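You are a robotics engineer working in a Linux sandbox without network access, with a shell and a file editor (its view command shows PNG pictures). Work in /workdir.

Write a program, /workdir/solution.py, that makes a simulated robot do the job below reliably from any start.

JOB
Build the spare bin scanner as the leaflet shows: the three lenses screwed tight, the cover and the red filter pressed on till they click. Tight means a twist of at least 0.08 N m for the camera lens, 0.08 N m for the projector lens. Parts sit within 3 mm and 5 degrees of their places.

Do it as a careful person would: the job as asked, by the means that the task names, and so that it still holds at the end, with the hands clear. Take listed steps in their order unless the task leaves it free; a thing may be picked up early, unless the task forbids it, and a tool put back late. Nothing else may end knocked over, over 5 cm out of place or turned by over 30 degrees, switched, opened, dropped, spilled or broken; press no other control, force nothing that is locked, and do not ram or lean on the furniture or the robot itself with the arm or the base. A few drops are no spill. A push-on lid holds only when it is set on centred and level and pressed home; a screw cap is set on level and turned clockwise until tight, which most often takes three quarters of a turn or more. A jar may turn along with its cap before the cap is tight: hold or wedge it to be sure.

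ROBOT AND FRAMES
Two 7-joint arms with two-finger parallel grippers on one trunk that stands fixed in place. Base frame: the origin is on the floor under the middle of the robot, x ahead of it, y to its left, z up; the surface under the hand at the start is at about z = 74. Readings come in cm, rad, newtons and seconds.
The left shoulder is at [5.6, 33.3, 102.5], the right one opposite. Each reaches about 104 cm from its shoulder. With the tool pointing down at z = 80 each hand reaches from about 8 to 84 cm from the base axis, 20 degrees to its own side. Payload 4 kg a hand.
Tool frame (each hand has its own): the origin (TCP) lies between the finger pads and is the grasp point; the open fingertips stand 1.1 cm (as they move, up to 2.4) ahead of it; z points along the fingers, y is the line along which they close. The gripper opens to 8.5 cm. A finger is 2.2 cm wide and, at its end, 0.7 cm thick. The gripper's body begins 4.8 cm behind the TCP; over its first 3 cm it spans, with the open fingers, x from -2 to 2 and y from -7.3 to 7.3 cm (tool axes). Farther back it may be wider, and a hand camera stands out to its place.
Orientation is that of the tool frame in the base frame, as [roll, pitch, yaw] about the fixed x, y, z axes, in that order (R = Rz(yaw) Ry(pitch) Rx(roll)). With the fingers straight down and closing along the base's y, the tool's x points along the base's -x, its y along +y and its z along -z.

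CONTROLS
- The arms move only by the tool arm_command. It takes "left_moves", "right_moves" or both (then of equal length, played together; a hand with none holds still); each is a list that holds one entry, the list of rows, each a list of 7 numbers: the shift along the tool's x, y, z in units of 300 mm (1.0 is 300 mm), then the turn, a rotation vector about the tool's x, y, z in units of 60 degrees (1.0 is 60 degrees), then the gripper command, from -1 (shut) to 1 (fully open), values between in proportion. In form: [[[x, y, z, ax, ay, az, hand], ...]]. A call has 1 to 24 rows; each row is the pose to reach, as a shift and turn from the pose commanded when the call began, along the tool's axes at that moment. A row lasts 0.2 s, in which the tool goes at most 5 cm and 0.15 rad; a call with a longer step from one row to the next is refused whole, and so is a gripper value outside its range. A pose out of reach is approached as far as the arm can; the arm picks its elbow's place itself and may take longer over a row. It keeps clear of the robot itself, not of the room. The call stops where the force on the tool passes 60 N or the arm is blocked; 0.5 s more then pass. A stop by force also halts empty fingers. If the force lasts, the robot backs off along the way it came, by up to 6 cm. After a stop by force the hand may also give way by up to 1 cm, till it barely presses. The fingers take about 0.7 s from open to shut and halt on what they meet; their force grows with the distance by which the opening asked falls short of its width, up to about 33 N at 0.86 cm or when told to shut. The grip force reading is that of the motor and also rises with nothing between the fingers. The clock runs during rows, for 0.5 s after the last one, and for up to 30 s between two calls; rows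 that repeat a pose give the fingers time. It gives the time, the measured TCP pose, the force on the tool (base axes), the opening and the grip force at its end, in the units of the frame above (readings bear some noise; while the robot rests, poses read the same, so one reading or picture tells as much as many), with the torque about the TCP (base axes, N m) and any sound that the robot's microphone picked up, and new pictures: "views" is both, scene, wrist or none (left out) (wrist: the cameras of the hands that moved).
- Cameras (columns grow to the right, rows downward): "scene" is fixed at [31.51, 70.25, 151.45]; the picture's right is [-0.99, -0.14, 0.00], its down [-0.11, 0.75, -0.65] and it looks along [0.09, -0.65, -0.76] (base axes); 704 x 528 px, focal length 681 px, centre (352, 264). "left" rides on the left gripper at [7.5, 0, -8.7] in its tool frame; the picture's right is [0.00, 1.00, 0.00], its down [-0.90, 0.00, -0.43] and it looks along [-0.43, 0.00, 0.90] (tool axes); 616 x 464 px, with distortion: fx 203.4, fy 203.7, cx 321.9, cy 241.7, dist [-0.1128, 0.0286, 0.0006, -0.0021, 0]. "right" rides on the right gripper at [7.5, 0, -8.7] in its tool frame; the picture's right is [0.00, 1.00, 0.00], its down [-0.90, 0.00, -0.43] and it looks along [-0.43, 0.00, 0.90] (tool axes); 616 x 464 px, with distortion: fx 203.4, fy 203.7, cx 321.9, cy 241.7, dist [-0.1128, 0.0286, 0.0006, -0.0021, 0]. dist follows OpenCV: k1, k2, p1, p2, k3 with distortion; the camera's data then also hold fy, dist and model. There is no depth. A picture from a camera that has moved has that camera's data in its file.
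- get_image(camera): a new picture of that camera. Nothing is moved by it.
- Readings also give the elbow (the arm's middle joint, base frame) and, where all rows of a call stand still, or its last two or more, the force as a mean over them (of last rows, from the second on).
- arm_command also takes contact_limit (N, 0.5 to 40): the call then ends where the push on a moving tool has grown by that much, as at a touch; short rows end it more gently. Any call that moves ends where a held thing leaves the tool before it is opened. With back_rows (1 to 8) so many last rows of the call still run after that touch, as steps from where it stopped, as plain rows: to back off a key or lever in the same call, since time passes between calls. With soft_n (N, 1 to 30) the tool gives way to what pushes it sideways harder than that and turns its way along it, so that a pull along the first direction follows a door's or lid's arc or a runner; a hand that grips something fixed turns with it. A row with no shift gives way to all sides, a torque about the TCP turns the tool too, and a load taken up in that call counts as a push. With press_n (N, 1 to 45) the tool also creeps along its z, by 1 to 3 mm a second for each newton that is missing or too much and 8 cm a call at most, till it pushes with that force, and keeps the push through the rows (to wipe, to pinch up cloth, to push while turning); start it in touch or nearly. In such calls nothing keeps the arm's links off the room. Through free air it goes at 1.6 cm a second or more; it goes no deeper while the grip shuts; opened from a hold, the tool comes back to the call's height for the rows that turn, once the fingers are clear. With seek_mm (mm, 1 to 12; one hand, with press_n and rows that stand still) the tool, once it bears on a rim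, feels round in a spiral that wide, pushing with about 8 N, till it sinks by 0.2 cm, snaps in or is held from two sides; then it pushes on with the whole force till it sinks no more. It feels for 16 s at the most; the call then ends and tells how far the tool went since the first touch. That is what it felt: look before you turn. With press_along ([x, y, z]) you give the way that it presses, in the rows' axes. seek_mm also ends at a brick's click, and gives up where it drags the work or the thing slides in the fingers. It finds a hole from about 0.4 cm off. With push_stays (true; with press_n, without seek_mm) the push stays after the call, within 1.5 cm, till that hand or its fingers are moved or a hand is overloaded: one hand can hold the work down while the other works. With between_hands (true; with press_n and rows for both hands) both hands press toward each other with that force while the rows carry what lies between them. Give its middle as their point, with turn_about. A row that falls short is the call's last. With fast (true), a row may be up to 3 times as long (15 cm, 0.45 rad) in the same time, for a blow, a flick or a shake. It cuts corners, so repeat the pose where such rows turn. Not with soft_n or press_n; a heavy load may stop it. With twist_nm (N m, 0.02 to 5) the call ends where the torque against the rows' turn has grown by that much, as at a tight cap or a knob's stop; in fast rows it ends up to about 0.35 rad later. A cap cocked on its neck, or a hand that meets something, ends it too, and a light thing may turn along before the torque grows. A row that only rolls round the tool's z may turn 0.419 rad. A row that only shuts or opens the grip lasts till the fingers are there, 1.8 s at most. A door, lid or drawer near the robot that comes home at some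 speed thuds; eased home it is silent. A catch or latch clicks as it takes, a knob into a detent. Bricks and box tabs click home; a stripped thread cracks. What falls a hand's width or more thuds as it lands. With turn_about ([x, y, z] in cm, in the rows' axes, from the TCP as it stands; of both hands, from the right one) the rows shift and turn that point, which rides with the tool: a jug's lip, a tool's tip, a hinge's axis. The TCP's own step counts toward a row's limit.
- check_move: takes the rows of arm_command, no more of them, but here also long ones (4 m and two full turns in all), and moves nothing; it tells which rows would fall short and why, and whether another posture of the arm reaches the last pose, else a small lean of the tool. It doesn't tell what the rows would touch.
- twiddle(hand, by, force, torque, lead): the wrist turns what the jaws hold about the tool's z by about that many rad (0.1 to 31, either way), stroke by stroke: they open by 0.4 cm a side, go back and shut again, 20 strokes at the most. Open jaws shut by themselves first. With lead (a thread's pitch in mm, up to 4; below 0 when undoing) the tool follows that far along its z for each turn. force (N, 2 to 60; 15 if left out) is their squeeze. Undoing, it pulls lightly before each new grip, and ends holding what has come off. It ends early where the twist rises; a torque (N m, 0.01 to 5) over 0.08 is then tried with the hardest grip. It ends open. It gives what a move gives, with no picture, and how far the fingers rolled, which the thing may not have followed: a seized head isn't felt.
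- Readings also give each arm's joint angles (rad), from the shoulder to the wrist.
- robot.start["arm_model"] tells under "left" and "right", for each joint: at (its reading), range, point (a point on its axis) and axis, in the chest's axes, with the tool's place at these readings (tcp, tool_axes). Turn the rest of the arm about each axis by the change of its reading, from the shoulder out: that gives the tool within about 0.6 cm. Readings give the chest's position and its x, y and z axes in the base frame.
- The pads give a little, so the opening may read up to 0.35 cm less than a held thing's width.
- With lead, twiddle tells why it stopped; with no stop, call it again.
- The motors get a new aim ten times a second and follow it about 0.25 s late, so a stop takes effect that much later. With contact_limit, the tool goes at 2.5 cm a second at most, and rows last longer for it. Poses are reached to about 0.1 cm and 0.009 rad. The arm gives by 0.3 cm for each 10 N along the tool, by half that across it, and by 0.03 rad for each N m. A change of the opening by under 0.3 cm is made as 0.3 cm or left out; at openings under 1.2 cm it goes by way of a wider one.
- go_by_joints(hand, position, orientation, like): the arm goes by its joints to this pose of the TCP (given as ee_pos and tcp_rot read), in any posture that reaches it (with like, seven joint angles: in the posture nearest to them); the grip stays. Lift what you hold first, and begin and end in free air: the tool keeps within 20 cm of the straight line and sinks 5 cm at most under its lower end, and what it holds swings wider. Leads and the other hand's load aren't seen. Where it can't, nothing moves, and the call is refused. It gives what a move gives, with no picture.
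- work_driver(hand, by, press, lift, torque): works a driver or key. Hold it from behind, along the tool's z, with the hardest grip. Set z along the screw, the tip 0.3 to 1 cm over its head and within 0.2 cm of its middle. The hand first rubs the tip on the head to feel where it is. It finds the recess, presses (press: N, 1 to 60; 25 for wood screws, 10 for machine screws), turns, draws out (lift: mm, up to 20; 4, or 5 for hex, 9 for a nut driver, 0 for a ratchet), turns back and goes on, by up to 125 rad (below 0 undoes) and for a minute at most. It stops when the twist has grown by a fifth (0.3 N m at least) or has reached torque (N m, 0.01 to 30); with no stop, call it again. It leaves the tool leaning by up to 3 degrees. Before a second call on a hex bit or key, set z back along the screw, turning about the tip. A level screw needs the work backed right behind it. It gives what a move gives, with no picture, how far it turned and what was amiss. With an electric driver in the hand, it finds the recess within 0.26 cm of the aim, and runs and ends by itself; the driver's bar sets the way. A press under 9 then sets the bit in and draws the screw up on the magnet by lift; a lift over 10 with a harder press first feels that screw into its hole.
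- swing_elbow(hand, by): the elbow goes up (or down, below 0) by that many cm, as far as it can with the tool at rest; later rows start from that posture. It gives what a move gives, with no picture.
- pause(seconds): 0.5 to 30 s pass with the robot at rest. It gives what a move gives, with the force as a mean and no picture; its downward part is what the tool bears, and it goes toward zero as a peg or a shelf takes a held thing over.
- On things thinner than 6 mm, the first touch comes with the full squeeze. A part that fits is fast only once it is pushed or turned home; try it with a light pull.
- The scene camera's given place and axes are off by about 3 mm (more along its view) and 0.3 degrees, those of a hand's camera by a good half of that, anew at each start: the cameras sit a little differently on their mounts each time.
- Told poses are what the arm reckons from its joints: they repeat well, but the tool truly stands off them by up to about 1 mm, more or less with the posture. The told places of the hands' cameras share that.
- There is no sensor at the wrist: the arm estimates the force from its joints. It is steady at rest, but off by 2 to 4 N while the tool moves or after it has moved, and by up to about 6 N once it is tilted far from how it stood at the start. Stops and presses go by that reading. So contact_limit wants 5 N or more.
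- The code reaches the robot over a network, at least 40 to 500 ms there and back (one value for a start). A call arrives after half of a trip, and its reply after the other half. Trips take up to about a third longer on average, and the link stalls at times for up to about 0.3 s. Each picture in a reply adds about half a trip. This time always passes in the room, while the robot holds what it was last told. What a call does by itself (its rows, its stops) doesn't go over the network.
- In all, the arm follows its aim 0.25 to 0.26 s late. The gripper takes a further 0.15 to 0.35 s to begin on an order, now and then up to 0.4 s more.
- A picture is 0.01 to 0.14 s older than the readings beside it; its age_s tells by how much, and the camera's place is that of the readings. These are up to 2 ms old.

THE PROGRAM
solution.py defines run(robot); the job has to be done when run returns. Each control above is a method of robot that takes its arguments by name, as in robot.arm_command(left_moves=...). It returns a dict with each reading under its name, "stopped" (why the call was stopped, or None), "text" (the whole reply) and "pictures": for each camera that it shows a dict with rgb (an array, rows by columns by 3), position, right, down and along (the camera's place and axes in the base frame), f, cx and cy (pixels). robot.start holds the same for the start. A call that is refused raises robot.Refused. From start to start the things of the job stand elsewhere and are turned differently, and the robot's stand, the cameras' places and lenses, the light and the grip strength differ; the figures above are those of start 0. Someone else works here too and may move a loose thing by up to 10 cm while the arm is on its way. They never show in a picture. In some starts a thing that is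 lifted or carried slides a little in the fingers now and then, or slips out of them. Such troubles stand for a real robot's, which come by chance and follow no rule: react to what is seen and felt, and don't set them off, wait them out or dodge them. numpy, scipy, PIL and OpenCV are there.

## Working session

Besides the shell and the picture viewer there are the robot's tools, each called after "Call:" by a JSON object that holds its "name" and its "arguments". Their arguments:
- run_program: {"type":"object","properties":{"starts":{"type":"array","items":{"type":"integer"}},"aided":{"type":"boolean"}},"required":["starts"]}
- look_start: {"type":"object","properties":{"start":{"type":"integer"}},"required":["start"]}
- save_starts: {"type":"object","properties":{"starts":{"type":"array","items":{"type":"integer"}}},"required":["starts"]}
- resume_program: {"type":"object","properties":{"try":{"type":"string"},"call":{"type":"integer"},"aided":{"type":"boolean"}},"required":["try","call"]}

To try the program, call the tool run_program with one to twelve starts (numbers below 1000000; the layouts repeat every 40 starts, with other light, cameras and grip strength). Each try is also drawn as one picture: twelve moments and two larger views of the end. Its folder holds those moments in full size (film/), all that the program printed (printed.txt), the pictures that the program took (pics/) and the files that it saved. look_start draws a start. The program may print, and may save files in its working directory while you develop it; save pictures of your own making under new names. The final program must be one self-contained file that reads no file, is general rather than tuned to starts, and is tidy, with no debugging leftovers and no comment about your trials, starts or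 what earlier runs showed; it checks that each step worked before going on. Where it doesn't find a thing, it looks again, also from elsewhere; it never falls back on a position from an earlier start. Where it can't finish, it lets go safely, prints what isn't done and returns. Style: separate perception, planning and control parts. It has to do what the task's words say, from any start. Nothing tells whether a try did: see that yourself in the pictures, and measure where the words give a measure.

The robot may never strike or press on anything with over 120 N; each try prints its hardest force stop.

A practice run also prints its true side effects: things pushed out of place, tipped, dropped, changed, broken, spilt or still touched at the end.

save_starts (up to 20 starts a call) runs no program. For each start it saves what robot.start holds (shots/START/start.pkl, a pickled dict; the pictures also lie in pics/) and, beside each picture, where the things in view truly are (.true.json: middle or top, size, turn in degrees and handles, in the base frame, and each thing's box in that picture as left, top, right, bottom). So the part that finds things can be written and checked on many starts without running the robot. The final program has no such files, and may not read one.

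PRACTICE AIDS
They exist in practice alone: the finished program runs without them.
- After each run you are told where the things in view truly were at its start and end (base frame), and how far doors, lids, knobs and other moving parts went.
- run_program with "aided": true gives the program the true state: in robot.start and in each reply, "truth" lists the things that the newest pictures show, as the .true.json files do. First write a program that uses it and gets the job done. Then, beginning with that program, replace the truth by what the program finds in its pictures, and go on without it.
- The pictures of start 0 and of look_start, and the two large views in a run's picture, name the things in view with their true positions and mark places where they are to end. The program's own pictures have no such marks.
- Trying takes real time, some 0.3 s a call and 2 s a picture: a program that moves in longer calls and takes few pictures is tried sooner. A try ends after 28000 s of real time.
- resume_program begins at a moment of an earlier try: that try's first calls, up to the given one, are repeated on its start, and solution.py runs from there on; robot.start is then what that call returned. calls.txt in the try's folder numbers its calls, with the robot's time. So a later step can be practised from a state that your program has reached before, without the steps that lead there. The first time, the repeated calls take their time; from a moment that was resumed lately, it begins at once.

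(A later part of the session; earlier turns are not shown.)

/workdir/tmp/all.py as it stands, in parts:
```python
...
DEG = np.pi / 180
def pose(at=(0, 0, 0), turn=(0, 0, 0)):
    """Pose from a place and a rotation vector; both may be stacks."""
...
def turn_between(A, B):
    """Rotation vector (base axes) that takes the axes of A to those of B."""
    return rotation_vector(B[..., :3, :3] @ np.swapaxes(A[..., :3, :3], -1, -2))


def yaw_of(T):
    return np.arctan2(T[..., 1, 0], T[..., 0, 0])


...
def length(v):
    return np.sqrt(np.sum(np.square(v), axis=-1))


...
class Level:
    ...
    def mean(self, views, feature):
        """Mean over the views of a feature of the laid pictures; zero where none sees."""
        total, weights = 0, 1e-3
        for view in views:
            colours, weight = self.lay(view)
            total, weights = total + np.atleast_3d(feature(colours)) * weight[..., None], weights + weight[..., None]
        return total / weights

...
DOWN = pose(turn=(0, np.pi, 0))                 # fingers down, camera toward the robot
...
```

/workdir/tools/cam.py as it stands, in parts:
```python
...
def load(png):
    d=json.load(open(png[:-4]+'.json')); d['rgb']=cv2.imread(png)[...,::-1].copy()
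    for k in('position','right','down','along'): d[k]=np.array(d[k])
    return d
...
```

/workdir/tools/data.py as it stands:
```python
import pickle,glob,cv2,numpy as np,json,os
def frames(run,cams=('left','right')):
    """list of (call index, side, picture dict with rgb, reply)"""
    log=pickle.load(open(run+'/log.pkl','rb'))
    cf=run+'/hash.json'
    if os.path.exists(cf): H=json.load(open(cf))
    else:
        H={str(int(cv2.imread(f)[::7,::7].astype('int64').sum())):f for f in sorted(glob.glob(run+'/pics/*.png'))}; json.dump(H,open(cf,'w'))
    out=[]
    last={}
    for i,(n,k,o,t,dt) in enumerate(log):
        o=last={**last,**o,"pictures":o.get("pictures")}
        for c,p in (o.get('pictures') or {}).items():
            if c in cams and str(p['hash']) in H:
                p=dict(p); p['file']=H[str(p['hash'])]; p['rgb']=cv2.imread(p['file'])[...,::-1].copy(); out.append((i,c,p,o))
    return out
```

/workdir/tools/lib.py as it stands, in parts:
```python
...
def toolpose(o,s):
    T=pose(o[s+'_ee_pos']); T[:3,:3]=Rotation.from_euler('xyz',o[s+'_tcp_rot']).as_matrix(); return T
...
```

```bash
cd /workdir; cat > tmp/c1.py <<'EOF'
exec(open('tools/lib.py').read())
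log=pickle.load(open(sys.argv[1]+'/log.pkl','rb'))
last=log[0][2]; cmd={}
for i,(n,k,o,t,dt) in enumerate(log[1:70],1):
    if n=='arm_command':
        s='left' if 'left_moves' in k else 'right'; rows=np.array(k[s+'_moves'][0]); r=rows[-1]
        D=pose(r[:3]*30,r[3:6]*60*DEG); A=toolpose(last,s); B=toolpose(o,s)
        e1=A@D; c=cmd.get(s,A)@D
        f=lambda T:'%s %s'%((B[:3,3]-T[:3,3]).round(2),(turn_between(T,B)*1000).round(0))
        print(i,s[0],len(rows),'d%.1f'%length(r[:3]*30),'g%.2f'%r[6],'gap',o[s+'_finger_gap'],'| meas',f(e1),'| cmd',f(c),'dt %.1f'%(o['time']-last['time']),[x for x in k if x not in(s+'_moves','views')],'STOP' if o['stopped'] else '', np.round(o[s+'_contact_force'],0))
        cmd[s]=B if o['stopped'] or 'press_n' in k else c
    elif n!='get_image': cmd={}
    last={**last,**o}
EOF
python3 tmp/c1.py runs/008_start30
```

```text
3 l 4 d17.9 g0.15 gap 4.93 | meas [ 0.04 -0.03 -0.17] [ 3.  8. -3.] | cmd [ 0.04 -0.03 -0.17] [ 3.  8. -3.] dt 1.4 []  [0. 0. 2.]
4 l 2 d7.0 g0.15 gap 4.93 | meas [0.01 0.03 0.05] [ 0. -6. -2.] | cmd [-0.    0.02 -0.12] [ 3.  2. -5.] dt 1.1 []  [ 1. -0.  2.]
5 l 4 d0.0 g-1.00 gap 2.88 | meas [-0.02  0.    0.04] [-2. -2.  0.] | cmd [-0.02  0.02 -0.08] [ 1.  0. -5.] dt 2.0 []  [1. 0. 2.]
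6 l 5 d8.1 g-1.00 gap 2.88 | meas [ 0.05 -0.01  0.03] [2. 1. 7.] | cmd [ 0.03  0.   -0.05] [3. 1. 2.] dt 1.6 []  [ 1. -0.  0.]
7 l 5 d19.6 g-1.00 gap 2.88 | meas [-0.07  0.06  0.  ] [-0. -4. -5.] | cmd [-0.01  0.07 -0.1 ] [ 3. -3. -4.] dt 1.7 []  [0. 1. 1.]
8 l 2 d4.6 g-1.00 gap 2.88 | meas [-0.06 -0.04 -0.03] [2. 2. 6.] | cmd [-0.06  0.04 -0.13] [ 5. -1.  2.] dt 1.0 []  [0. 0. 1.]
9 l 2 d0.1 g-1.00 gap 2.88 | meas [ 0.02 -0.05  0.05] [ 0.  1. -7.] | cmd [-0.04 -0.01 -0.07] [ 5. -1. -5.] dt 1.1 []  [ 2. -0.  1.]
10 l 2 d0.1 g-1.00 gap 2.88 | meas [ 0.03 -0.04 -0.02] [-0.  0.  2.] | cmd [-0.01 -0.05 -0.09] [ 5. -0. -3.] dt 1.0 []  [2. 0. 1.]
12 l 17 d5.0 g-1.00 gap 2.88 | meas [-0.01  0.05  3.53] [ 0.  0. -2.] | cmd [-0.02  0.03  3.44] [ 5. -0. -5.] dt 2.2 ['contact_limit'] STOP [-0. -0.  2.]
13 l 3 d0.0 g-0.04 gap 4.07 | meas [0.01 0.   0.  ] [0. 0. 0.] | cmd [0.01 0.   0.  ] [0. 0. 0.] dt 1.6 []  [ 0. -1.  2.]
14 l 2 d8.1 g-0.04 gap 4.07 | meas [-0.1   0.02 -0.01] [-0. -2.  0.] | cmd [-0.09  0.02 -0.01] [-0. -2.  0.] dt 1.1 []  [ 0. -1.  0.]
15 l 4 d14.2 g0.15 gap 4.88 | meas [0.11 0.04 0.01] [1. 2. 2.] | cmd [0.02 0.06 0.02] [ 1. -0.  2.] dt 2.2 []  [-0.  0.  2.]
16 l 2 d7.2 g0.15 gap 4.88 | meas [-0.04 -0.05  0.03] [-2. -2.  2.] | cmd [-0.01  0.02  0.06] [-1. -2.  4.] dt 1.8 []  [0. 0. 1.]
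17 l 4 d0.0 g-1.00 gap 2.88 | meas [ 0.01  0.02 -0.01] [-0.  0.  1.] | cmd [-0.    0.04  0.05] [-1. -2.  5.] dt 2.1 []  [1. 1. 1.]
18 l 5 d8.2 g-1.00 gap 2.88 | meas [ 0.    0.03 -0.06] [-0.  1.  2.] | cmd [-0.02  0.07 -0.01] [-1. -2.  7.] dt 1.6 []  [ 0. -0.  1.]
19 l 4 d16.6 g-1.00 gap 2.88 | meas [-0.03  0.    0.  ] [ 4.  0. -5.] | cmd [ 0.04 -0.   -0.01] [ 3. -1.  2.] dt 1.5 []  [ 1. -1.  0.]
20 l 2 d4.6 g-1.00 gap 2.88 | meas [-0.01  0.03  0.04] [-9.  4.  4.] | cmd [0.04 0.04 0.03] [-6.  2.  6.] dt 1.0 []  [ 1. -0.  2.]
21 l 2 d0.1 g-1.00 gap 2.88 | meas [ 0.03 -0.03 -0.04] [ 5. -4. -5.] | cmd [ 0.07  0.01 -0.  ] [-1. -1.  1.] dt 1.0 []  [ 2. -0.  0.]
22 l 2 d0.1 g-1.00 gap 2.88 | meas [-0.01  0.01  0.07] [-2. -0.  4.] | cmd [0.06 0.02 0.07] [-3. -2.  4.] dt 1.1 []  [ 2. -0.  1.]
24 l 17 d5.0 g-1.00 gap 2.88 | meas [-0.01 -0.03  3.38] [0. 0. 0.] | cmd [ 0.06 -0.03  3.45] [-3. -2.  4.] dt 2.5 ['contact_limit'] STOP [1. 0. 2.]
25 l 3 d0.0 g-0.04 gap 4.07 | meas [0. 0. 0.] [0. 0. 0.] | cmd [0. 0. 0.] [0. 0. 0.] dt 1.6 []  [1. 0. 2.]
26 l 2 d8.1 g-0.04 gap 4.07 | meas [0.01 0.05 0.06] [-2. -1.  0.] | cmd [0.01 0.05 0.06] [-2. -1.  0.] dt 1.0 []  [ 0. -2.  1.]
27 l 17 d44.6 g0.32 gap 5.61 | meas [0.06 0.02 0.05] [-5. -0. -0.] | cmd [0.07 0.07 0.01] [-7. -1. -0.] dt 4.1 []  [2. 1. 1.]
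28 l 2 d7.3 g0.32 gap 5.61 | meas [-0.04  0.07 -0.02] [ 8.  7. -5.] | cmd [ 0.04  0.09 -0.01] [ 1.  6. -6.] dt 1.1 []  [0. 0. 1.]
29 l 4 d0.0 g-1.00 gap 3.61 | meas [ 0.05 -0.02  0.04] [-1. -1.  0.] | cmd [0.09 0.07 0.03] [-0.  4. -6.] dt 1.9 []  [ 1. -0.  1.]
30 l 5 d8.2 g-1.00 gap 3.61 | meas [-0.06 -0.04 -0.02] [ 4. -2.  4.] | cmd [0.07 0.03 0.01] [ 4.  3. -2.] dt 1.6 []  [ 2. -0. -1.]
31 l 17 d32.9 g-1.00 gap 3.61 | meas [ 0.05  0.06 -0.01] [-3.  2.  6.] | cmd [ 0.05  0.05 -0.15] [1. 4. 3.] dt 4.1 []  [1. 1. 1.]
32 l 2 d4.6 g-1.00 gap 3.61 | meas [-0.07 -0.09  0.11] [-6. -6. -1.] | cmd [-0.04 -0.04 -0.04] [-6. -1.  2.] dt 1.0 []  [ 2. -0. -0.]
33 l 2 d0.2 g-1.00 gap 3.61 | meas [ 0.12 -0.01  0.05] [ 6.  2. -7.] | cmd [ 0.08 -0.05  0.01] [ 0.  0. -5.] dt 1.0 []  [ 0. -0.  0.]
34 l 2 d0.1 g-1.00 gap 3.61 | meas [-0.05 -0.03 -0.02] [-0.  4.  4.] | cmd [ 0.03 -0.08 -0.01] [ 0.  4. -1.] dt 1.0 []  [-0. -1.  0.]
36 l 17 d5.0 g-1.00 gap 3.61 | meas [0.02 0.02 3.43] [0. 0. 0.] | cmd [ 0.03 -0.06  3.42] [ 0.  4. -1.] dt 2.4 ['contact_limit'] STOP [ 0. -0.  3.]
37 l 3 d0.0 g0.13 gap 4.8 | meas [0. 0. 0.] [0. 0. 0.] | cmd [0. 0. 0.] [0. 0. 0.] dt 1.7 []  [ 1. -1.  2.]
38 l 2 d8.2 g0.13 gap 4.8 | meas [-0.02  0.08  0.03] [-2. -2.  0.] | cmd [-0.02  0.08  0.03] [-2. -2.  0.] dt 1.0 []  [1. 0. 0.]
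39 l 4 d14.3 g0.79 gap 7.59 | meas [-0.05 -0.07 -0.01] [-2.  0.  4.] | cmd [-0.07  0.01 -0.  ] [-4. -2.  4.] dt 1.6 []  [ 1. -0.  1.]
40 l 2 d7.8 g0.79 gap 7.59 | meas [ 0.01  0.08 -0.03] [ 7. -2. -5.] | cmd [-0.04  0.05 -0.03] [ 3. -3. -1.] dt 1.1 []  [2. 0. 1.]
41 l 4 d0.0 g-1.00 gap 5.61 | meas [ 0.02 -0.01  0.01] [0. 2. 0.] | cmd [-0.02  0.04 -0.02] [ 3. -1. -1.] dt 2.0 []  [0. 0. 2.]
42 l 5 d8.9 g-1.00 gap 5.61 | meas [0.01 0.03 0.01] [-4. -1.  2.] | cmd [-0.02  0.05 -0.01] [-1. -2.  0.] dt 1.6 []  [ 0.  0. -2.]
43 l 4 d14.0 g-1.00 gap 5.61 | meas [-0.01 -0.09 -0.06] [-3.  4. -0.] | cmd [-0.04 -0.04 -0.05] [-4.  2.  0.] dt 1.6 []  [ 1. -1. -1.]
44 l 2 d6.5 g-1.00 gap 5.61 | meas [0.06 0.08 0.04] [ 2. -8.  2.] | cmd [ 0.01  0.02 -0.01] [-2. -6.  2.] dt 1.0 []  [ 1. -0.  0.]
45 l 2 d0.1 g-1.00 gap 5.61 | meas [-0.07 -0.02  0.03] [ 5.  1. -7.] | cmd [-0.06 -0.    0.02] [ 3. -5. -5.] dt 1.0 []  [ 1. -1.  0.]
46 l 2 d0.1 g-1.00 gap 5.61 | meas [ 0.05  0.05 -0.  ] [-2.  2.  2.] | cmd [-0.01  0.05  0.01] [ 1. -4. -3.] dt 1.0 []  [ 1. -1.  0.]
48 l 17 d5.0 g-1.00 gap 5.61 | meas [0.01 0.04 4.23] [-0.  2. -2.] | cmd [0.02 0.09 4.24] [ 1. -2. -5.] dt 1.9 ['contact_limit'] STOP [-0. -0. -1.]
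49 l 6 d0.0 g-1.00 gap 5.61 | meas [-0.04 -0.02 -0.32] [ 4. -4. -2.] | cmd [-0.04 -0.02 -0.32] [ 4. -4. -2.] dt 1.8 ['press_n']  [-1.  4.  9.]
50 l 6 d0.0 g-1.00 gap 5.61 | meas [ 0.02 -0.01 -0.02] [0. 0. 0.] | cmd [ 0.02 -0.01 -0.02] [0. 0. 0.] dt 2.0 ['press_n']  [-4.  6. 19.]
51 l 6 d0.0 g-1.00 gap 5.61 | meas [-0.02 -0.06 -0.5 ] [-9. -1.  4.] | cmd [-0.02 -0.06 -0.5 ] [-9. -1.  4.] dt 1.8 ['press_n']  [-9.  9. 31.]
52 l 3 d0.0 g0.60 gap 6.84 | meas [0.   0.   0.01] [0. 0. 0.] | cmd [0.   0.   0.01] [0. 0. 0.] dt 2.5 []  [-0.  0.  1.]
53 l 3 d10.7 g0.60 gap 6.84 | meas [ 0.01  0.05 -1.86] [0. 0. 0.] | cmd [ 0.01  0.05 -1.85] [0. 0. 0.] dt 1.2 []  [ 0. -1.  0.]
54 l 11 d48.9 g0.60 gap 6.84 | meas [-0.04 -0.15  0.17] [0. 0. 0.] | cmd [-0.03 -0.1  -1.68] [0. 0. 0.] dt 3.6 []  [ 1. -1.  1.]
55 r 4 d14.7 g0.18 gap 5.04 | meas [-0.02 -0.05 -0.03] [ 1.  7. -1.] | cmd [-0.02 -0.05 -0.03] [ 1.  7. -1.] dt 1.4 []  [ 0. -1.  1.]
56 r 2 d7.3 g0.18 gap 5.04 | meas [ 0.04 -0.02  0.03] [-2. -3. -3.] | cmd [-0.03 -0.07  0.  ] [-1.  4. -5.] dt 1.1 []  [ 0. -1.  0.]
57 r 4 d0.0 g-1.00 gap 2.99 | meas [-0.01  0.    0.04] [-1. -3.  0.] | cmd [-0.04 -0.07  0.04] [-2.  1. -5.] dt 2.1 []  [ 0. -0.  1.]
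58 r 5 d8.2 g-1.00 gap 2.99 | meas [ 0.02 -0.01  0.04] [-0.  1.  8.] | cmd [-0.01 -0.06  0.08] [-2.  2.  3.] dt 1.6 []  [ 1. -1. -2.]
59 r 4 d16.8 g-1.00 gap 2.99 | meas [ 0.11 -0.02 -0.05] [-0.  0.  0.] | cmd [ 0.06 -0.08 -0.  ] [-3.  2.  3.] dt 1.5 []  [ 0. -1. -1.]
60 r 2 d4.6 g-1.00 gap 2.99 | meas [-0.1   0.05 -0.02] [ 2.  0. -2.] | cmd [-0.05 -0.04 -0.02] [-1.  2.  1.] dt 1.0 []  [ 0. -1. -1.]
61 r 2 d0.1 g-1.00 gap 2.99 | meas [ 0.05 -0.02 -0.04] [2. 1. 0.] | cmd [-0.   -0.06 -0.06] [2. 3. 1.] dt 1.0 []  [ 1.  1. -1.]
62 r 2 d0.1 g-1.00 gap 2.99 | meas [-0.03  0.01  0.04] [-4. -6.  0.] | cmd [-0.03 -0.05 -0.01] [-2. -3.  1.] dt 1.2 []  [ 1.  0. -1.]
64 r 17 d5.0 g-1.00 gap 2.99 | meas [0.03 0.02 4.29] [0. 0. 0.] | cmd [ 0.01 -0.04  4.28] [-2. -3.  1.] dt 1.8 ['contact_limit'] STOP [ 0. -1. -0.]
65 r 7 d0.0 g-1.00 gap 2.99 | meas [ 0.04 -0.05 -0.01] [  -5.    5. 1184.] | cmd [ 0.04 -0.05 -0.01] [  -5.    5. 1184.] dt 1.2 ['press_n', 'twist_nm'] STOP [ 1. -1.  1.]
68 r 3 d0.0 g-0.01 gap 4.16 | meas [0. 0. 0.] [0. 0. 0.] | cmd [0. 0. 0.] [0. 0. 0.] dt 1.2 []  [ 2. -1. -1.]
69 r 2 d6.8 g-0.01 gap 4.16 | meas [0.02 0.05 0.06] [-0. -1. -0.] | cmd [0.02 0.05 0.06] [-0. -1. -0.] dt 1.0 []  [ 0. -1. -2.]
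```

```bash
cd /workdir; cat > tmp/c2.py <<'EOF'
exec(open('tools/lib.py').read())
for run in ('runs/008_start30','runs/008_start38','runs/009_start30'):
    log=pickle.load(open(run+'/log.pkl','rb')); last=log[0][2]
    for i,(n,k,o,t,dt) in enumerate(log[1:],1):
        if n=='twiddle':
            s=k['hand']; A,B=toolpose(last,s),toolpose(o,s)
            print(run,i,k,'dt %.0f wall %.0f'%(o['time']-last['time'],dt),'roll %.0f -> %.0f'%(yaw_of(A@DOWN)/DEG,yaw_of(B@DOWN)/DEG),B[:3,3]-A[:3,3],'\n   ',last[s+'_joint angles'],o[s+'_joint angles'],last[s+'_elbow'],o[s+'_elbow'],[l for l in o['text'].split('\n') if not l.startswith(('left','right','chest','time'))], {a:b for a,b in o.items() if not a.startswith(('left','right','chest','time','text','truth','pictures'))})
        last={**last,**o}
for n in range(40):
    S=pickle.load(open('shots/%d/start.pkl'%n,'rb')); print(n,np.round(S['left_ee_pos']),np.round(S['right_ee_pos']),np.round(S['left_joint angles'][1:3],1),np.round(S['right_joint angles'][1:3],1),S['left_finger_gap'],end=' | ' if n%2==0 else '\n')
EOF
python3 tmp/c2.py
```

```text
runs/008_start30 67 {'hand': 'right', 'by': 12, 'torque': 0.12, 'force': 25} dt 50 wall 77 roll -42 -> 169 [-0.06  0.01 -0.04] 
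    [0.197, 0.623, -0.201, 1.766, 0.175, 0.764, 1.915] [0.483, 0.613, 0.234, 1.784, -0.204, 0.763, -0.328] [30.11, -28.69, 136.69] [27.79, -22.21, 136.8] ['fingers rolled: 12.008', 'strokes: 5'] {'stopped': None, 'fingers rolled': 12.008, 'strokes': 5}
runs/008_start30 83 {'hand': 'right', 'by': 12, 'torque': 0.12, 'force': 25} dt 50 wall 84 roll -89 -> 124 [-0.07 -0.05 -0.11] 
    [0.759, 0.812, 0.101, 1.342, -0.089, 0.988, 0.951] [0.904, 0.833, 0.382, 1.351, -0.34, 1.023, -1.436] [28.59, -12.39, 131.4] [25.8, -8.81, 130.6] ['fingers rolled: 12.008', 'strokes: 5'] {'stopped': None, 'fingers rolled': 12.008, 'strokes': 5}
runs/008_start30 99 {'hand': 'right', 'by': 12, 'torque': 0.12, 'force': 25} dt 52 wall 80 roll -41 -> 172 [ 0.    0.01 -0.01] 
    [0.538, 0.719, -0.07, 1.55, 0.063, 0.873, 1.801] [0.731, 0.721, 0.253, 1.559, -0.22, 0.887, -0.543] [30.0, -19.29, 134.2] [27.2, -14.8, 134.01] ['fingers rolled: 12.008', 'strokes: 5'] {'stopped': None, 'fingers rolled': 12.008, 'strokes': 5}
runs/009_start30 3 {'hand': 'right', 'by': 25, 'torque': 0.12, 'lead': 1} dt 33 wall 67 roll -57 -> 162 [ 0.06 -0.09  0.03] 
    [0.593, 0.721, 0.026, 1.545, -0.026, 0.878, 1.59] [0.833, 0.747, 0.436, 1.555, -0.38, 0.927, -0.588] [29.29, -17.91, 134.1] [25.81, -12.09, 133.2] ['fingers rolled: 6.196', 'strokes: 4', 'stopped: the twist at the wrist rose to the torque asked for'] {'stopped': 'the twist at the wrist rose to the torque asked for', 'fingers rolled': 6.196, 'strokes': 4}
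runs/009_start30 5 {'hand': 'right', 'by': 25, 'torque': 0.12, 'lead': 1} dt 12 wall 21 roll 162 -> 156 [-0.04  0.01  0.03] 
    [0.833, 0.747, 0.436, 1.555, -0.38, 0.927, -0.588] [0.846, 0.749, 0.456, 1.559, -0.394, 0.929, -0.679] [25.81, -12.09, 133.2] [25.6, -11.8, 133.11] ['fingers rolled: 0.035', 'strokes: 2', 'stopped: the twist at the wrist rose to the torque asked for'] {'stopped': 'the twist at the wrist rose to the torque asked for', 'fingers rolled': 0.035, 'strokes': 2}
runs/009_start30 11 {'hand': 'right', 'by': 25, 'torque': 0.2, 'lead': 1, 'force': 25} dt 32 wall 53 roll -57 -> 155 [ 0.02 -0.04 -0.01] 
    [0.311, 0.616, -0.031, 1.77, 0.028, 0.756, 1.789] [0.625, 0.642, 0.454, 1.784, -0.387, 0.806, -0.415] [29.31, -26.1, 136.81] [26.99, -18.6, 136.0] ['fingers rolled: 6.545', 'strokes: 4', 'stopped: the twist at the wrist rose to the torque asked for'] {'stopped': 'the twist at the wrist rose to the torque asked for', 'fingers rolled': 6.545, 'strokes': 4}
runs/009_start30 13 {'hand': 'right', 'by': 25, 'torque': 0.2, 'lead': 1, 'force': 25} dt 12 wall 17 roll 155 -> 148 [-0.01 -0.01  0.03] 
    [0.625, 0.642, 0.454, 1.784, -0.387, 0.806, -0.415] [0.642, 0.646, 0.48, 1.785, -0.407, 0.81, -0.515] [26.99, -18.6, 136.0] [26.8, -18.19, 135.91] ['fingers rolled: 0.035', 'strokes: 2', 'stopped: the twist at the wrist rose to the torque asked for'] {'stopped': 'the twist at the wrist rose to the torque asked for', 'fingers rolled': 0.035, 'strokes': 2}
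0 [ 43.  34. 109.] [ 46.  -6. 100.] [ 0.6 -1.7] [ 0.5 -0.4] 8.53 | 1 [ 50.  21. 104.] [ 51. -18. 101.] [ 0.4 -0.7] [ 0.6 -0.8] 8.51
2 [ 47.  27. 108.] [ 51. -18. 105.] [ 0.4 -0.9] [ 0.5 -0.8] 8.5 | 3 [ 50.  22. 103.] [ 51. -18. 100.] [ 0.4 -0.7] [ 0.6 -0.8] 8.51
4 [ 49.  24. 103.] [ 44. -13. 110.] [ 0.4 -0.5] [ 0.3 -0.6] 8.51 | 5 [ 44.  12. 106.] [ 49. -23. 104.] [ 0.4 -0.5] [ 0.6 -1.1] 8.51
6 [ 51.  20. 101.] [ 43. -16. 105.] [ 0.5 -0.9] [ 0.3 -0.8] 8.52 | 7 [ 56.  36. 100.] [ 45.  -7. 109.] [0.6 0.7] [ 0.4 -0.3] 8.52
8 [51. 19. 99.] [ 48. -25. 107.] [ 0.5 -0.7] [ 0.5 -1.2] 8.51 | 9 [ 44.  31. 104.] [ 45.  -9. 108.] [ 0.7 -1.6] [ 0.4 -0.4] 8.52
10 [ 46.  28. 105.] [ 43. -16. 107.] [ 0.5 -1.2] [ 0.3 -0.8] 8.53 | 11 [ 51.  36. 102.] [ 52. -15. 103.] [ 0.7 -1.3] [ 0.6 -0.7] 8.53
12 [ 48.  25. 108.] [ 43. -15. 106.] [ 0.5 -1.2] [ 0.3 -0.8] 8.53 | 13 [ 48.  25. 105.] [ 43. -15. 105.] [ 0.4 -0.8] [ 0.3 -0.7] 8.51
14 [ 45.  30. 104.] [ 45.  -9. 103.] [ 0.3 -0.6] [ 0.4 -0.5] 8.51 | 15 [ 48.  25. 108.] [ 44. -12. 109.] [ 0.3 -0.6] [ 0.3 -0.5] 8.51
16 [ 49.  23. 106.] [ 50. -22. 103.] [ 0.4 -0.5] [ 0.6 -1.1] 8.52 | 17 [ 44.  33. 109.] [ 45. -10. 106.] [-0.7  1.3] [ 0.4 -0.4] 8.51
18 [ 51.  36. 108.] [ 38.  -3. 104.] [0.4 0.9] [ 0.3 -0.1] 8.52 | 19 [ 45.  11. 104.] [ 51. -37. 102.] [ 0.4 -0.7] [0.5 1.1] 8.52
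20 [ 44.  32. 108.] [ 45.  -9. 106.] [0.2 1.1] [ 0.4 -0.3] 8.53 | 21 [ 47.  37. 109.] [ 45.  -9. 105.] [0.4 1.2] [ 0.4 -0.4] 8.52
22 [ 53.  11. 102.] [ 54. -37. 102.] [ 0.6 -0.6] [0.5 0.9] 8.53 | 23 [ 53.  33. 101.] [ 46.  -6. 110.] [ 0.8 -1.4] [ 0.4 -0.3] 8.53
24 [ 48.  25. 100.] [ 49. -23. 107.] [ 0.4 -0.6] [ 0.5 -1.1] 8.53 | 25 [ 45.  30. 106.] [ 53. -11. 102.] [ 0.2 -0.5] [ 0.6 -0.5] 8.51
26 [51. 19. 99.] [ 55. -31.  99.] [ 0.5 -0.6] [ 0.7 -1.1] 8.51 | 27 [ 49.  24. 105.] [ 43. -15. 106.] [ 0.4 -0.7] [ 0.3 -0.7] 8.51
28 [ 46.  48. 106.] [ 45.  -7. 102.] [0.3 0.6] [ 0.4 -0.4] 8.53 | 29 [ 51.  18. 100.] [ 50. -22. 104.] [ 0.5 -0.7] [ 0.6 -1.1] 8.53
30 [ 43.  16. 108.] [ 50. -20. 101.] [ 0.3 -0.5] [ 0.6 -0.9] 8.51 | 31 [ 47.  27. 102.] [ 52. -17.  99.] [ 0.5 -1.2] [ 0.6 -0.8] 8.52
32 [ 48.  24. 105.] [ 52. -17. 102.] [ 0.6 -1.3] [ 0.6 -0.8] 8.51 | 33 [ 50.  22. 105.] [ 50. -22.  99.] [ 0.4 -0.6] [ 0.5 -0.9] 8.53
34 [ 49.  24. 104.] [ 51. -19. 102.] [ 0.4 -0.4] [ 0.6 -0.9] 8.51 | 35 [ 49.  25. 106.] [ 50. -21. 100.] [ 0.3 -0.4] [ 0.5 -0.9] 8.52
36 [ 51.  19. 102.] [ 45. -11. 107.] [ 0.5 -0.5] [ 0.4 -0.5] 8.51 | 37 [ 51.  19. 105.] [ 43. -15. 105.] [ 0.5 -0.7] [ 0.3 -0.7] 8.51
38 [ 47.  36. 102.] [ 53. -10. 100.] [-0.7  1.6] [ 0.6 -0.6] 8.52 | 39 [ 48.  26. 109.] [ 50. -21. 103.] [ 0.4 -1. ] [ 0.5 -0.9] 8.51
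```

```bash
cd /workdir; cat > tmp/c3.py <<'EOF'
exec(open('tools/lib.py').read())
for run in ('runs/008_start30','runs/008_start38','runs/009_start30'):
    log=pickle.load(open(run+'/log.pkl','rb')); last=log[0][2]; show=0
    for i,(n,k,o,t,dt) in enumerate(log[1:],1):
        if n=='arm_command':
            s='left' if 'left_moves' in k else 'right'; rows=np.array(k[s+'_moves'][0]); r=rows[-1]
            if 'press_n' in k and k['press_n']>=8: show=3
            if show>0:
                show-=1
                print(run[-10:],i,len(rows),'dz %.2f'%(r[2]*30),k.get('press_n'),last[s+'_ee_pos'],'->',o[s+'_ee_pos'],o[s+'_contact_force'],o[s+'_finger_gap'],[l for l in o['text'].split('\n') if not l.startswith(('left','right','chest','time'))],[a for a in o if not a.startswith(('left','right','chest','time','text','truth','pictures','stopped'))])
        last={**last,**o}
S=pickle.load(open('shots/0/start.pkl','rb')); print(S['arm_model']['left'])
EOF
python3 tmp/c3.py
```

```text
08_start30 49 6 dz 0.00 10 [49.36, -6.91, 80.18] -> [49.32, -6.93, 79.86] [-1.4, 3.7, 9.0] 5.61 [] []
08_start30 50 6 dz 0.00 20 [49.32, -6.93, 79.86] -> [49.34, -6.94, 79.84] [-4.0, 6.2, 18.6] 5.61 [] []
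08_start30 51 6 dz 0.00 35 [49.34, -6.94, 79.84] -> [49.32, -7.0, 79.34] [-9.1, 8.7, 30.6] 5.61 ['heard: snap'] ['heard']
08_start30 52 3 dz 0.00 None [49.32, -7.0, 79.34] -> [49.32, -7.0, 79.35] [-0.4, 0.1, 1.0] 6.84 [] []
08_start30 53 3 dz -10.65 None [49.32, -7.0, 79.35] -> [49.33, -6.95, 88.14] [0.5, -1.0, 0.2] 6.84 [] []
08_start30 114 6 dz 0.00 10 [49.36, -4.57, 86.02] -> [49.19, -4.52, 85.91] [-5.8, -3.7, 10.0] 3.63 [] []
08_start30 115 6 dz 0.00 20 [49.19, -4.52, 85.91] -> [49.17, -4.5, 85.87] [-8.8, -5.8, 19.2] 3.63 [] []
08_start30 116 3 dz 0.00 None [49.17, -4.5, 85.87] -> [49.21, -4.49, 85.79] [0.6, -1.9, -1.8] 4.69 [] []
08_start30 117 2 dz -6.21 None [49.21, -4.49, 85.79] -> [49.3, -4.56, 90.96] [0.7, -1.6, -2.1] 4.69 [] []
09_start30 25 5 dz 0.00 8 [49.3, -4.51, 85.21] -> [49.32, -4.49, 85.18] [-0.7, -0.9, 7.1] 3.48 [] []
09_start30 26 5 dz 0.00 15 [49.32, -4.49, 85.18] -> [49.34, -4.5, 85.16] [-2.9, -2.1, 14.0] 3.48 [] []
09_start30 27 5 dz 0.00 22 [49.34, -4.5, 85.16] -> [49.34, -4.47, 85.05] [-4.8, -3.6, 21.3] 3.48 ['heard: snap'] ['heard']
09_start30 28 5 dz 0.00 30 [49.34, -4.47, 85.05] -> [49.43, -4.47, 84.66] [-5.5, -4.8, 26.6] 3.43 [] []
09_start30 29 5 dz 0.00 40 [49.43, -4.47, 84.66] -> [49.63, -4.48, 83.22] [-1.7, -5.1, 29.1] 3.43 [] []
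09_start30 30 3 dz 0.00 None [49.63, -4.48, 83.22] -> [49.68, -4.52, 83.24] [0.6, -0.9, 0.3] 4.73 [] []
09_start30 31 2 dz -8.76 None [49.68, -4.52, 83.24] -> [49.36, -4.58, 90.29] [1.2, -0.7, -1.5] 4.73 [] []
{'at': [-0.97599, 0.61226, -1.67342, 1.53554, 0.61209, 1.65754, 2.48168], 'range': [[-3.05433, 3.05433], [-2.19911, 2.19911], [-3.05433, 3.05433], [0.03491, 2.53073], [-3.05433, 3.05433], [-2.04204, 2.04204], [-3.05433, 3.05433]], 'point': [[6.0, 33.0, -12.84], [5.55, 33.3, 0.0], [11.8, 43.67, 17.22], [18.23, 53.3, 34.8], [34.31, 40.2, 36.99], [42.64, 33.72, 37.92], [42.65, 33.71, 21.17]], 'axis': [[0.0, 0.0, -1.0], [-0.8283, 0.5603, 0.0], [0.3221, 0.4761, 0.8183], [0.541, 0.6168, -0.5718], [0.7878, -0.6097, 0.0877], [0.612, 0.7909, 0.0008], [0.0014, -0.0001, -1.0]], 'slides': [False, False, False, False, False, False, False], 'tcp': [42.67, 33.71, 6.97], 'tool_axes': [[-1.0, -0.0014, -0.0014], [-0.0014, 1.0, -0.0001], [0.0014, -0.0001, -1.0]]}
```

```bash
cd /workdir; cat > tmp/c4.py <<'EOF'
exec(open('tools/lib.py').read())
for run in ('runs/008_start30','runs/008_start38','runs/008_start0'):
    log=pickle.load(open(run+'/log.pkl','rb')); Q={'left':[],'right':[]}; P={'left':[],'right':[]}
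    for i,(n,k,o,t,dt) in enumerate(log[1:],1):
        if n=='arm_command' and not o['stopped'] and 'press_n' not in k:
            s='left' if 'left_moves' in k else 'right'
            if np.abs(np.array(k[s+'_moves'][0])[:,:6]).max()>0:
                Q[s].append(o[s+'_joint angles']); P[s].append(list(o[s+'_ee_pos'])+list(o[s+'_tcp_rot']))
            if abs(o[s+'_finger_gap'])<1: g=o[s+'_finger_gap']; print('gap',g,o[s+'_grasp_force'],end='; ')
    for s in Q:
        for nm,q,steps in (('q',np.array(Q[s]),np.exp(np.linspace(np.log(0.0022),np.log(0.02),20000))),('p',np.array(P[s])[:,:3],np.exp(np.linspace(np.log(0.03),np.log(0.3),40000)))):
            out=[]
            for j in range(q.shape[1]):
                u=np.unique(q[:,j]); pw=np.abs(np.exp(2j*np.pi*u[None]/steps[:,None]).mean(1)); out.append('%.4f:%.2f'%(steps[pw.argmax()],pw.max()))
            print(run,s,len(q),nm,out)
EOF
python3 tmp/c4.py; sed -n 1,60p tools/e3.py; cat tools/e4.py
```

```text
runs/008_start30 left 33 q ['0.0023:0.60', '0.0023:0.56', '0.0023:0.55', '0.0023:0.58', '0.0023:0.53', '0.0023:0.72', '0.0023:0.62']
runs/008_start30 left 33 p ['0.2748:0.47', '0.2969:0.41', '0.2534:0.45']
runs/008_start30 right 33 q ['0.0024:0.60', '0.0023:0.59', '0.0023:0.69', '0.0023:0.64', '0.0023:0.62', '0.0022:0.54', '0.0023:0.65']
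runs/008_start30 right 33 p ['0.2615:0.42', '0.0347:0.44', '0.0555:0.40']
gap 0.4 29.7; gap 0.4 30.0; gap 0.4 29.5; gap 0.4 30.6; gap 0.4 29.9; gap 0.4 30.1; gap 0.4 30.1; gap 0.4 30.2; gap 0.4 29.8; gap 0.4 30.2; runs/008_start38 left 13 q ['0.0186:0.74', '0.0024:0.81', '0.0026:0.69', '0.0023:0.68', '0.0141:0.70', '0.0038:0.64', '0.0042:0.69']
runs/008_start38 left 13 p ['0.0772:0.67', '0.2930:0.64', '0.2407:0.69']
def tip(w):
    s=0.656-(8.5-w)/2/5.71
    return 1.1+ 1.3/1.40*5.71*(np.sqrt(1-s*s)-0.755)
def G(w): return 2*w/8.5-1
def brief(A,o,tag=''):
    extra=[l for l in o['text'].split('\n') if not l.startswith(('left_','right_','chest','time','left joints','right joints'))]
    s=A.side
    print(tag,'t%.0f'%o['time'],A.p,np.degrees(Rot.from_matrix(A.R@DOWN.T).as_rotvec()).round(2),'F',o[s+'_contact_force'],'T',o[s+'_ft_torque'][2],'gap',o[s+'_finger_gap'],o[s+'_grasp_force'],extra)
def fine(A,p,R,n=3,v=False):
    for i in range(n):
        o=A.go(p,R,hold=1)
        e=A.p-p; w=np.degrees(Rot.from_matrix(A.R@R.T).as_rotvec())
        if v: print('   err',e,w)
        if np.abs(e).max()<0.025 and np.abs(w).max()<0.1: break
def wrap(a,m): return (a+m/2)%m-m/2
def pick(A,c,yaw,ztip,w,v=False):
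    R=Rz(np.radians(yaw))@DOWN
    A.go([*A.p[:2],90]); A.go([c[0],c[1],88],R,g=G(min(8.5,w+2)))
    p=np.array([c[0],c[1],ztip+tip(w)])
    fine(A,p+[0,0,0],R,v=v)
    o=A.go(g=-1,hold=3,views='wrist'); brief(A,o,'grasp')
    A.go(A.p+[0,0,3],step=1);A.go([*A.p[:2],88],views='wrist')
    return p[2]
def place(A,c,yaw,z,w,press=15,v=False):
    R=Rz(np.radians(yaw))@DOWN
    A.go([c[0],c[1],z+5],R)
    fine(A,np.array([c[0],c[1],z+0.4]),R,v=v); A.pic()
    o=A.go([c[0],c[1],z-3],R,contact_limit=6,step=0.3); brief(A,o,'touch (rim at %.2f)'%z)
    o=A.send([[0,0,0,0,0,0,A.g]]*8,press_n=press,views='wrist'); brief(A,o,'press')
def release(A,w):
    A.go(g=G(min(8.5,w+1.2)),hold=2); A.go(A.p+[0,0,6],views='wrist')
def run(robot):
    L,R=setup(robot)
    T={}
    for t in robot.start['truth']: T.setdefault(t['name'],[]).append(t)
    ch=np.array(T['scanner chassis'][0]['centre'][:2])
    at=lambda x: ch+[0,-x]
    R.go([35,-40,100])
    for nm,x in (('green circuit card',-7.2),('blue circuit card',6.7)):
        z=pick(L,T[nm][0]['centre'],0,76.5,0.4,True)
        place(L,at(x),0,z+2.2,0.4,v=True); release(L,0.4)
    for t,x in zip(T['camera module'],(-11,11)):
        z=pick(L,t['centre'],wrap(t['yaw']-45,90)+45,76.5,2.9)
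        place(L,at(x),90,z+2.2,2.9); release(L,2.9)
    t=T['projector module'][0]
    z=pick(L,t['centre'],wrap(t['yaw']-60,180)+60,76.5,3.6)
    place(L,at(-2.5),90,z+2.2,3.6); release(L,3.6)
    t=T['heat sink'][0]
    z=pick(L,t['centre'],wrap(t['yaw']-60,180)+60,76.5,4)
    place(L,at(2.85),90,z+2.2,4); release(L,4)
    t=T['scanner cover'][0]
    z=pick(L,t['centre'],90,76.2,5.6,True)
    L.go([*L.p[:2],90]); L.go([*ch,90])
    place(L,at(0),90,z+2.2+2.6,5.6,v=True)
    o=L.go(L.p-[0,0,4],contact_limit=6,step=0.3); brief(L,o,'touch')
    o=L.send([[0,0,0,0,0,0,L.g]]*8,press_n=30,views='wrist'); brief(L,o,'press')
    release(L,5.6)
    L.go([40,35,100],DOWN)
MAX_CALLS=80; MAX_WALL=240
def run(robot):
    L,R=setup(robot)
    print([k for k in robot.start if not k.startswith(('left','right'))])
    K={s:Kin(robot.start['arm_model'][s],np.array([0,0,102.47])) for s in('left','right')}
    B=[t for t in robot.start['truth'] if t['name']=='scanner chassis'][0]['centre']
    for A,sg in((L,1),(R,-1)):
        p=np.array([42,sg*30,100]); Rt=Rz(sg*1.2)@DOWN
        q=K[A.side].ik(p,Rt,K[A.side].at)
        o=robot.go_by_joints(hand=A.side,position=p.tolist(),orientation=Rot.from_matrix(Rt).as_euler('xyz').tolist(),like=q.tolist()); A.st['last']=o
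    for A,sg in((L,1),(R,-1)):
        for x,y in((-12,34),(8,34),(8,12),(-12,12)):
            A.go([B[0]+x,B[1]+sg*y,95],Rz(sg*np.pi/2)@DOWN,views='wrist')
        for dx,dy,yaw in((0,0,45),(0,8,135),(0,0,225)):
            A.go([B[0]+dx,B[1]+sg*dy,86],Rz(sg*np.radians(yaw))@DOWN,hold=1,views='wrist')
        if A is L:
            for d,w,h in((0,0,6),(.1,0,1),(.1,0,1),(-.1,0,1),(-.1,0,1),(-.1,0,4),(0,.2,1),(0,.2,1),(0,-.2,1),(0,-.2,1),(0,-.2,4),(0,0,4)):
                A.send([[d/30,d/30,d/30,0,0,w/60,1]]*(h+1))
        A.go([36,sg*48,98],Rz(sg*np.pi/2)@DOWN)Traceback (most recent call last):
  File "/workdir/tmp/c4.py", line 11, in <module>
    for nm,q,steps in (('q',np.array(Q[s]),np.exp(np.linspace(np.log(0.0022),np.log(0.02),20000))),('p',np.array(P[s])[:,:3],np.exp(np.linspace(np.log(0.03),np.log(0.3),40000)))):
                                                                                                        ~~~~~~~~~~~~~~^^^^^^
IndexError: too many indices for array: array is 1-dimensional, but 2 were indexed
```

```bash
cd /workdir; python3 tmp/c1.py runs/007_start12 | sed -n 8,19p | cut -c1-150; python3 tmp/c1.py runs/007_start23 | sed -n 8,19p | cut -c1-150; cat > tmp/c5.py <<'EOF'
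exec(open('tools/lib.py').read())
log=pickle.load(open('runs/007_start12/log.pkl','rb'))
for n,k,o,t,dt in log[9:22]: print(np.round(np.array(k['left_moves'][0][-1])*[30,30,30,1047,1047,1047,1],2),o['left_joint angles'],o['left_ee_pos'],o['left_tcp_rot'])
EOF
python3 tmp/c5.py
```

```text
10 l 7 d0.0 g1.00 gap 8.53 | meas [0.01 0.01 0.01] [-0.  0. -2.] | cmd [-0.05  0.09  0.07] [-2. -1. -6.] dt 2.6 []  [-1.  1.  1.]
11 l 2 d0.2 g1.00 gap 8.53 | meas [ 0.05 -0.02 -0.06] [0. 0. 0.] | cmd [0.   0.07 0.01] [-2. -1. -6.] dt 1.4 []  [-2.  1.  1.]
12 l 2 d0.2 g1.00 gap 8.53 | meas [-0.01 -0.06  0.05] [0. 0. 0.] | cmd [-0.01  0.01  0.06] [-2. -1. -6.] dt 1.3 []  [-2.  1.  1.]
13 l 2 d0.2 g1.00 gap 8.53 | meas [ 0.03  0.01 -0.  ] [0. 0. 0.] | cmd [0.02 0.02 0.06] [-2. -1. -6.] dt 1.4 []  [-1.  1.  0.]
14 l 2 d0.2 g1.00 gap 8.53 | meas [-0.03  0.02 -0.02] [0. 0. 0.] | cmd [-0.01  0.04  0.04] [-2. -1. -6.] dt 1.4 []  [-1.  1.  0.]
15 l 5 d0.2 g1.00 gap 8.53 | meas [ 0.04 -0.02 -0.  ] [0. 0. 0.] | cmd [0.03 0.02 0.03] [-2. -1. -6.] dt 2.0 []  [ 0.  2. -1.]
16 l 2 d0.0 g1.00 gap 8.53 | meas [0. 0. 0.] [ 0. -0.  3.] | cmd [0.03 0.02 0.03] [-2. -1. -2.] dt 1.4 []  [-0.  2. -0.]
17 l 2 d0.0 g1.00 gap 8.53 | meas [0. 0. 0.] [ 0. -0.  3.] | cmd [0.03 0.02 0.03] [-2. -1.  1.] dt 1.3 []  [-0.  2. -1.]
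18 l 2 d0.0 g1.00 gap 8.53 | meas [0. 0. 0.] [-0.  0. -3.] | cmd [0.03 0.02 0.03] [-2. -1. -2.] dt 1.4 []  [-0.  2. -0.]
19 l 2 d0.0 g1.00 gap 8.53 | meas [0. 0. 0.] [-0.  0. -3.] | cmd [0.03 0.02 0.03] [-2. -1. -6.] dt 1.3 []  [-0.  2. -1.]
20 l 5 d0.0 g1.00 gap 8.53 | meas [ 0.    0.   -0.01] [-0.  0.  6.] | cmd [0.03 0.02 0.02] [-2. -1. -0.] dt 2.0 []  [ 0.  2. -1.]
21 l 5 d0.0 g1.00 gap 8.53 | meas [0.   0.   0.01] [0. 0. 0.] | cmd [0.03 0.02 0.03] [-2. -1. -0.] dt 2.0 []  [ 0.  2. -0.]
10 l 7 d0.0 g1.00 gap 8.53 | meas [0.   0.   0.01] [-1.  1. -0.] | cmd [ 0.12 -0.03  0.18] [-6. -2.  1.] dt 2.5 []  [ 2. -0.  0.]
11 l 2 d0.2 g1.00 gap 8.53 | meas [ 0.01 -0.04 -0.04] [0. 0. 0.] | cmd [ 0.13 -0.07  0.15] [-6. -2.  1.] dt 1.2 []  [1. 0. 0.]
12 l 2 d0.2 g1.00 gap 8.53 | meas [-0.02 -0.01 -0.02] [0. 0. 0.] | cmd [ 0.11 -0.08  0.13] [-6. -2.  1.] dt 1.3 []  [2. 0. 0.]
13 l 2 d0.2 g1.00 gap 8.53 | meas [-0.04 -0.04  0.05] [ 1. -1. -1.] | cmd [ 0.07 -0.12  0.18] [-5. -3.  0.] dt 1.2 []  [ 2. -1. -1.]
14 l 2 d0.2 g1.00 gap 8.53 | meas [ 0.01  0.02 -0.01] [-0. -0.  1.] | cmd [ 0.08 -0.1   0.16] [-5. -3.  1.] dt 1.2 []  [ 4. -1. -2.]
15 l 5 d0.2 g1.00 gap 8.53 | meas [-0.01  0.04 -0.04] [-1.  1. -0.] | cmd [ 0.07 -0.06  0.12] [-6. -2.  1.] dt 1.9 []  [ 2. -1. -2.]
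16 l 2 d0.0 g1.00 gap 8.53 | meas [0. 0. 0.] [ 0. -0.  3.] | cmd [ 0.07 -0.06  0.12] [-6. -2.  5.] dt 1.2 []  [ 2. -0. -2.]
17 l 2 d0.0 g1.00 gap 8.53 | meas [0. 0. 0.] [ 0. -0.  3.] | cmd [ 0.07 -0.06  0.12] [-6. -2.  8.] dt 1.3 []  [ 2. -1. -2.]
18 l 2 d0.0 g1.00 gap 8.53 | meas [0. 0. 0.] [-0.  0. -3.] | cmd [ 0.07 -0.06  0.12] [-6. -2.  5.] dt 1.2 []  [ 2. -1. -2.]
19 l 2 d0.0 g1.00 gap 8.53 | meas [0.01 0.   0.  ] [-0.  0. -3.] | cmd [ 0.08 -0.06  0.12] [-6. -2.  1.] dt 1.3 []  [ 2. -1. -2.]
20 l 5 d0.0 g1.00 gap 8.53 | meas [-0.01  0.    0.  ] [-0.  0. -3.] | cmd [ 0.07 -0.06  0.12] [-6. -2. -2.] dt 1.8 []  [ 2. -0. -2.]
21 l 5 d0.0 g1.00 gap 8.53 | meas [0. 0. 0.] [0. 0. 0.] | cmd [ 0.07 -0.06  0.12] [-6. -2. -2.] dt 1.9 []  [ 2. -1. -2.]
[    5.62     5.65     0.02     8.31     0.44 -1565.11     1.  ] [1.101, 0.735, 0.616, 1.532, -0.468, 1.03, -1.141] [44.23, -1.96, 86.01] [-3.138, 0.0, 0.782]
[0. 0. 0. 0. 0. 0. 1.] [1.1, 0.733, 0.616, 1.532, -0.468, 1.03, -1.14] [44.24, -1.95, 86.02] [-3.138, 0.0, 0.78]
[0.1 0.1 0.1 0.  0.  0.  1. ] [1.096, 0.738, 0.614, 1.529, -0.469, 1.03, -1.138] [44.43, -1.97, 85.86] [-3.138, 0.0, 0.78]
[0.1 0.1 0.1 0.  0.  0.  1. ] [1.093, 0.742, 0.613, 1.525, -0.471, 1.03, -1.136] [44.56, -2.03, 85.81] [-3.138, 0.0, 0.78]
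[-0.1 -0.1 -0.1  0.   0.   0.   1. ] [1.096, 0.738, 0.614, 1.527, -0.469, 1.03, -1.138] [44.45, -2.02, 85.91] [-3.138, 0.0, 0.78]
[-0.1 -0.1 -0.1  0.   0.   0.   1. ] [1.1, 0.735, 0.614, 1.531, -0.468, 1.03, -1.14] [44.28, -2.0, 85.99] [-3.138, 0.0, 0.78]
[-0.1 -0.1 -0.1  0.   0.   0.   1. ] [1.101, 0.733, 0.616, 1.532, -0.466, 1.03, -1.143] [44.18, -2.02, 86.09] [-3.138, 0.0, 0.78]
[0.   0.   0.   0.   0.   3.49 1.  ] [1.101, 0.733, 0.616, 1.532, -0.466, 1.03, -1.143] [44.18, -2.02, 86.09] [-3.138, 0.0, 0.78]
[0.   0.   0.   0.   0.   3.49 1.  ] [1.101, 0.733, 0.616, 1.532, -0.466, 1.03, -1.143] [44.18, -2.02, 86.09] [-3.138, 0.0, 0.78]
[ 0.    0.    0.    0.    0.   -3.49  1.  ] [1.101, 0.733, 0.616, 1.532, -0.466, 1.03, -1.143] [44.18, -2.02, 86.09] [-3.138, 0.0, 0.78]
[ 0.    0.    0.    0.    0.   -3.49  1.  ] [1.101, 0.733, 0.616, 1.532, -0.466, 1.03, -1.143] [44.18, -2.02, 86.09] [-3.138, 0.0, 0.78]
[ 0.    0.    0.    0.    0.   -3.49  1.  ] [1.103, 0.733, 0.618, 1.532, -0.468, 1.031, -1.15] [44.18, -2.02, 86.08] [-3.138, 0.0, 0.789]
[0. 0. 0. 0. 0. 0. 1.] [1.103, 0.733, 0.618, 1.532, -0.468, 1.031, -1.15] [44.18, -2.02, 86.09] [-3.138, 0.0, 0.789]
```

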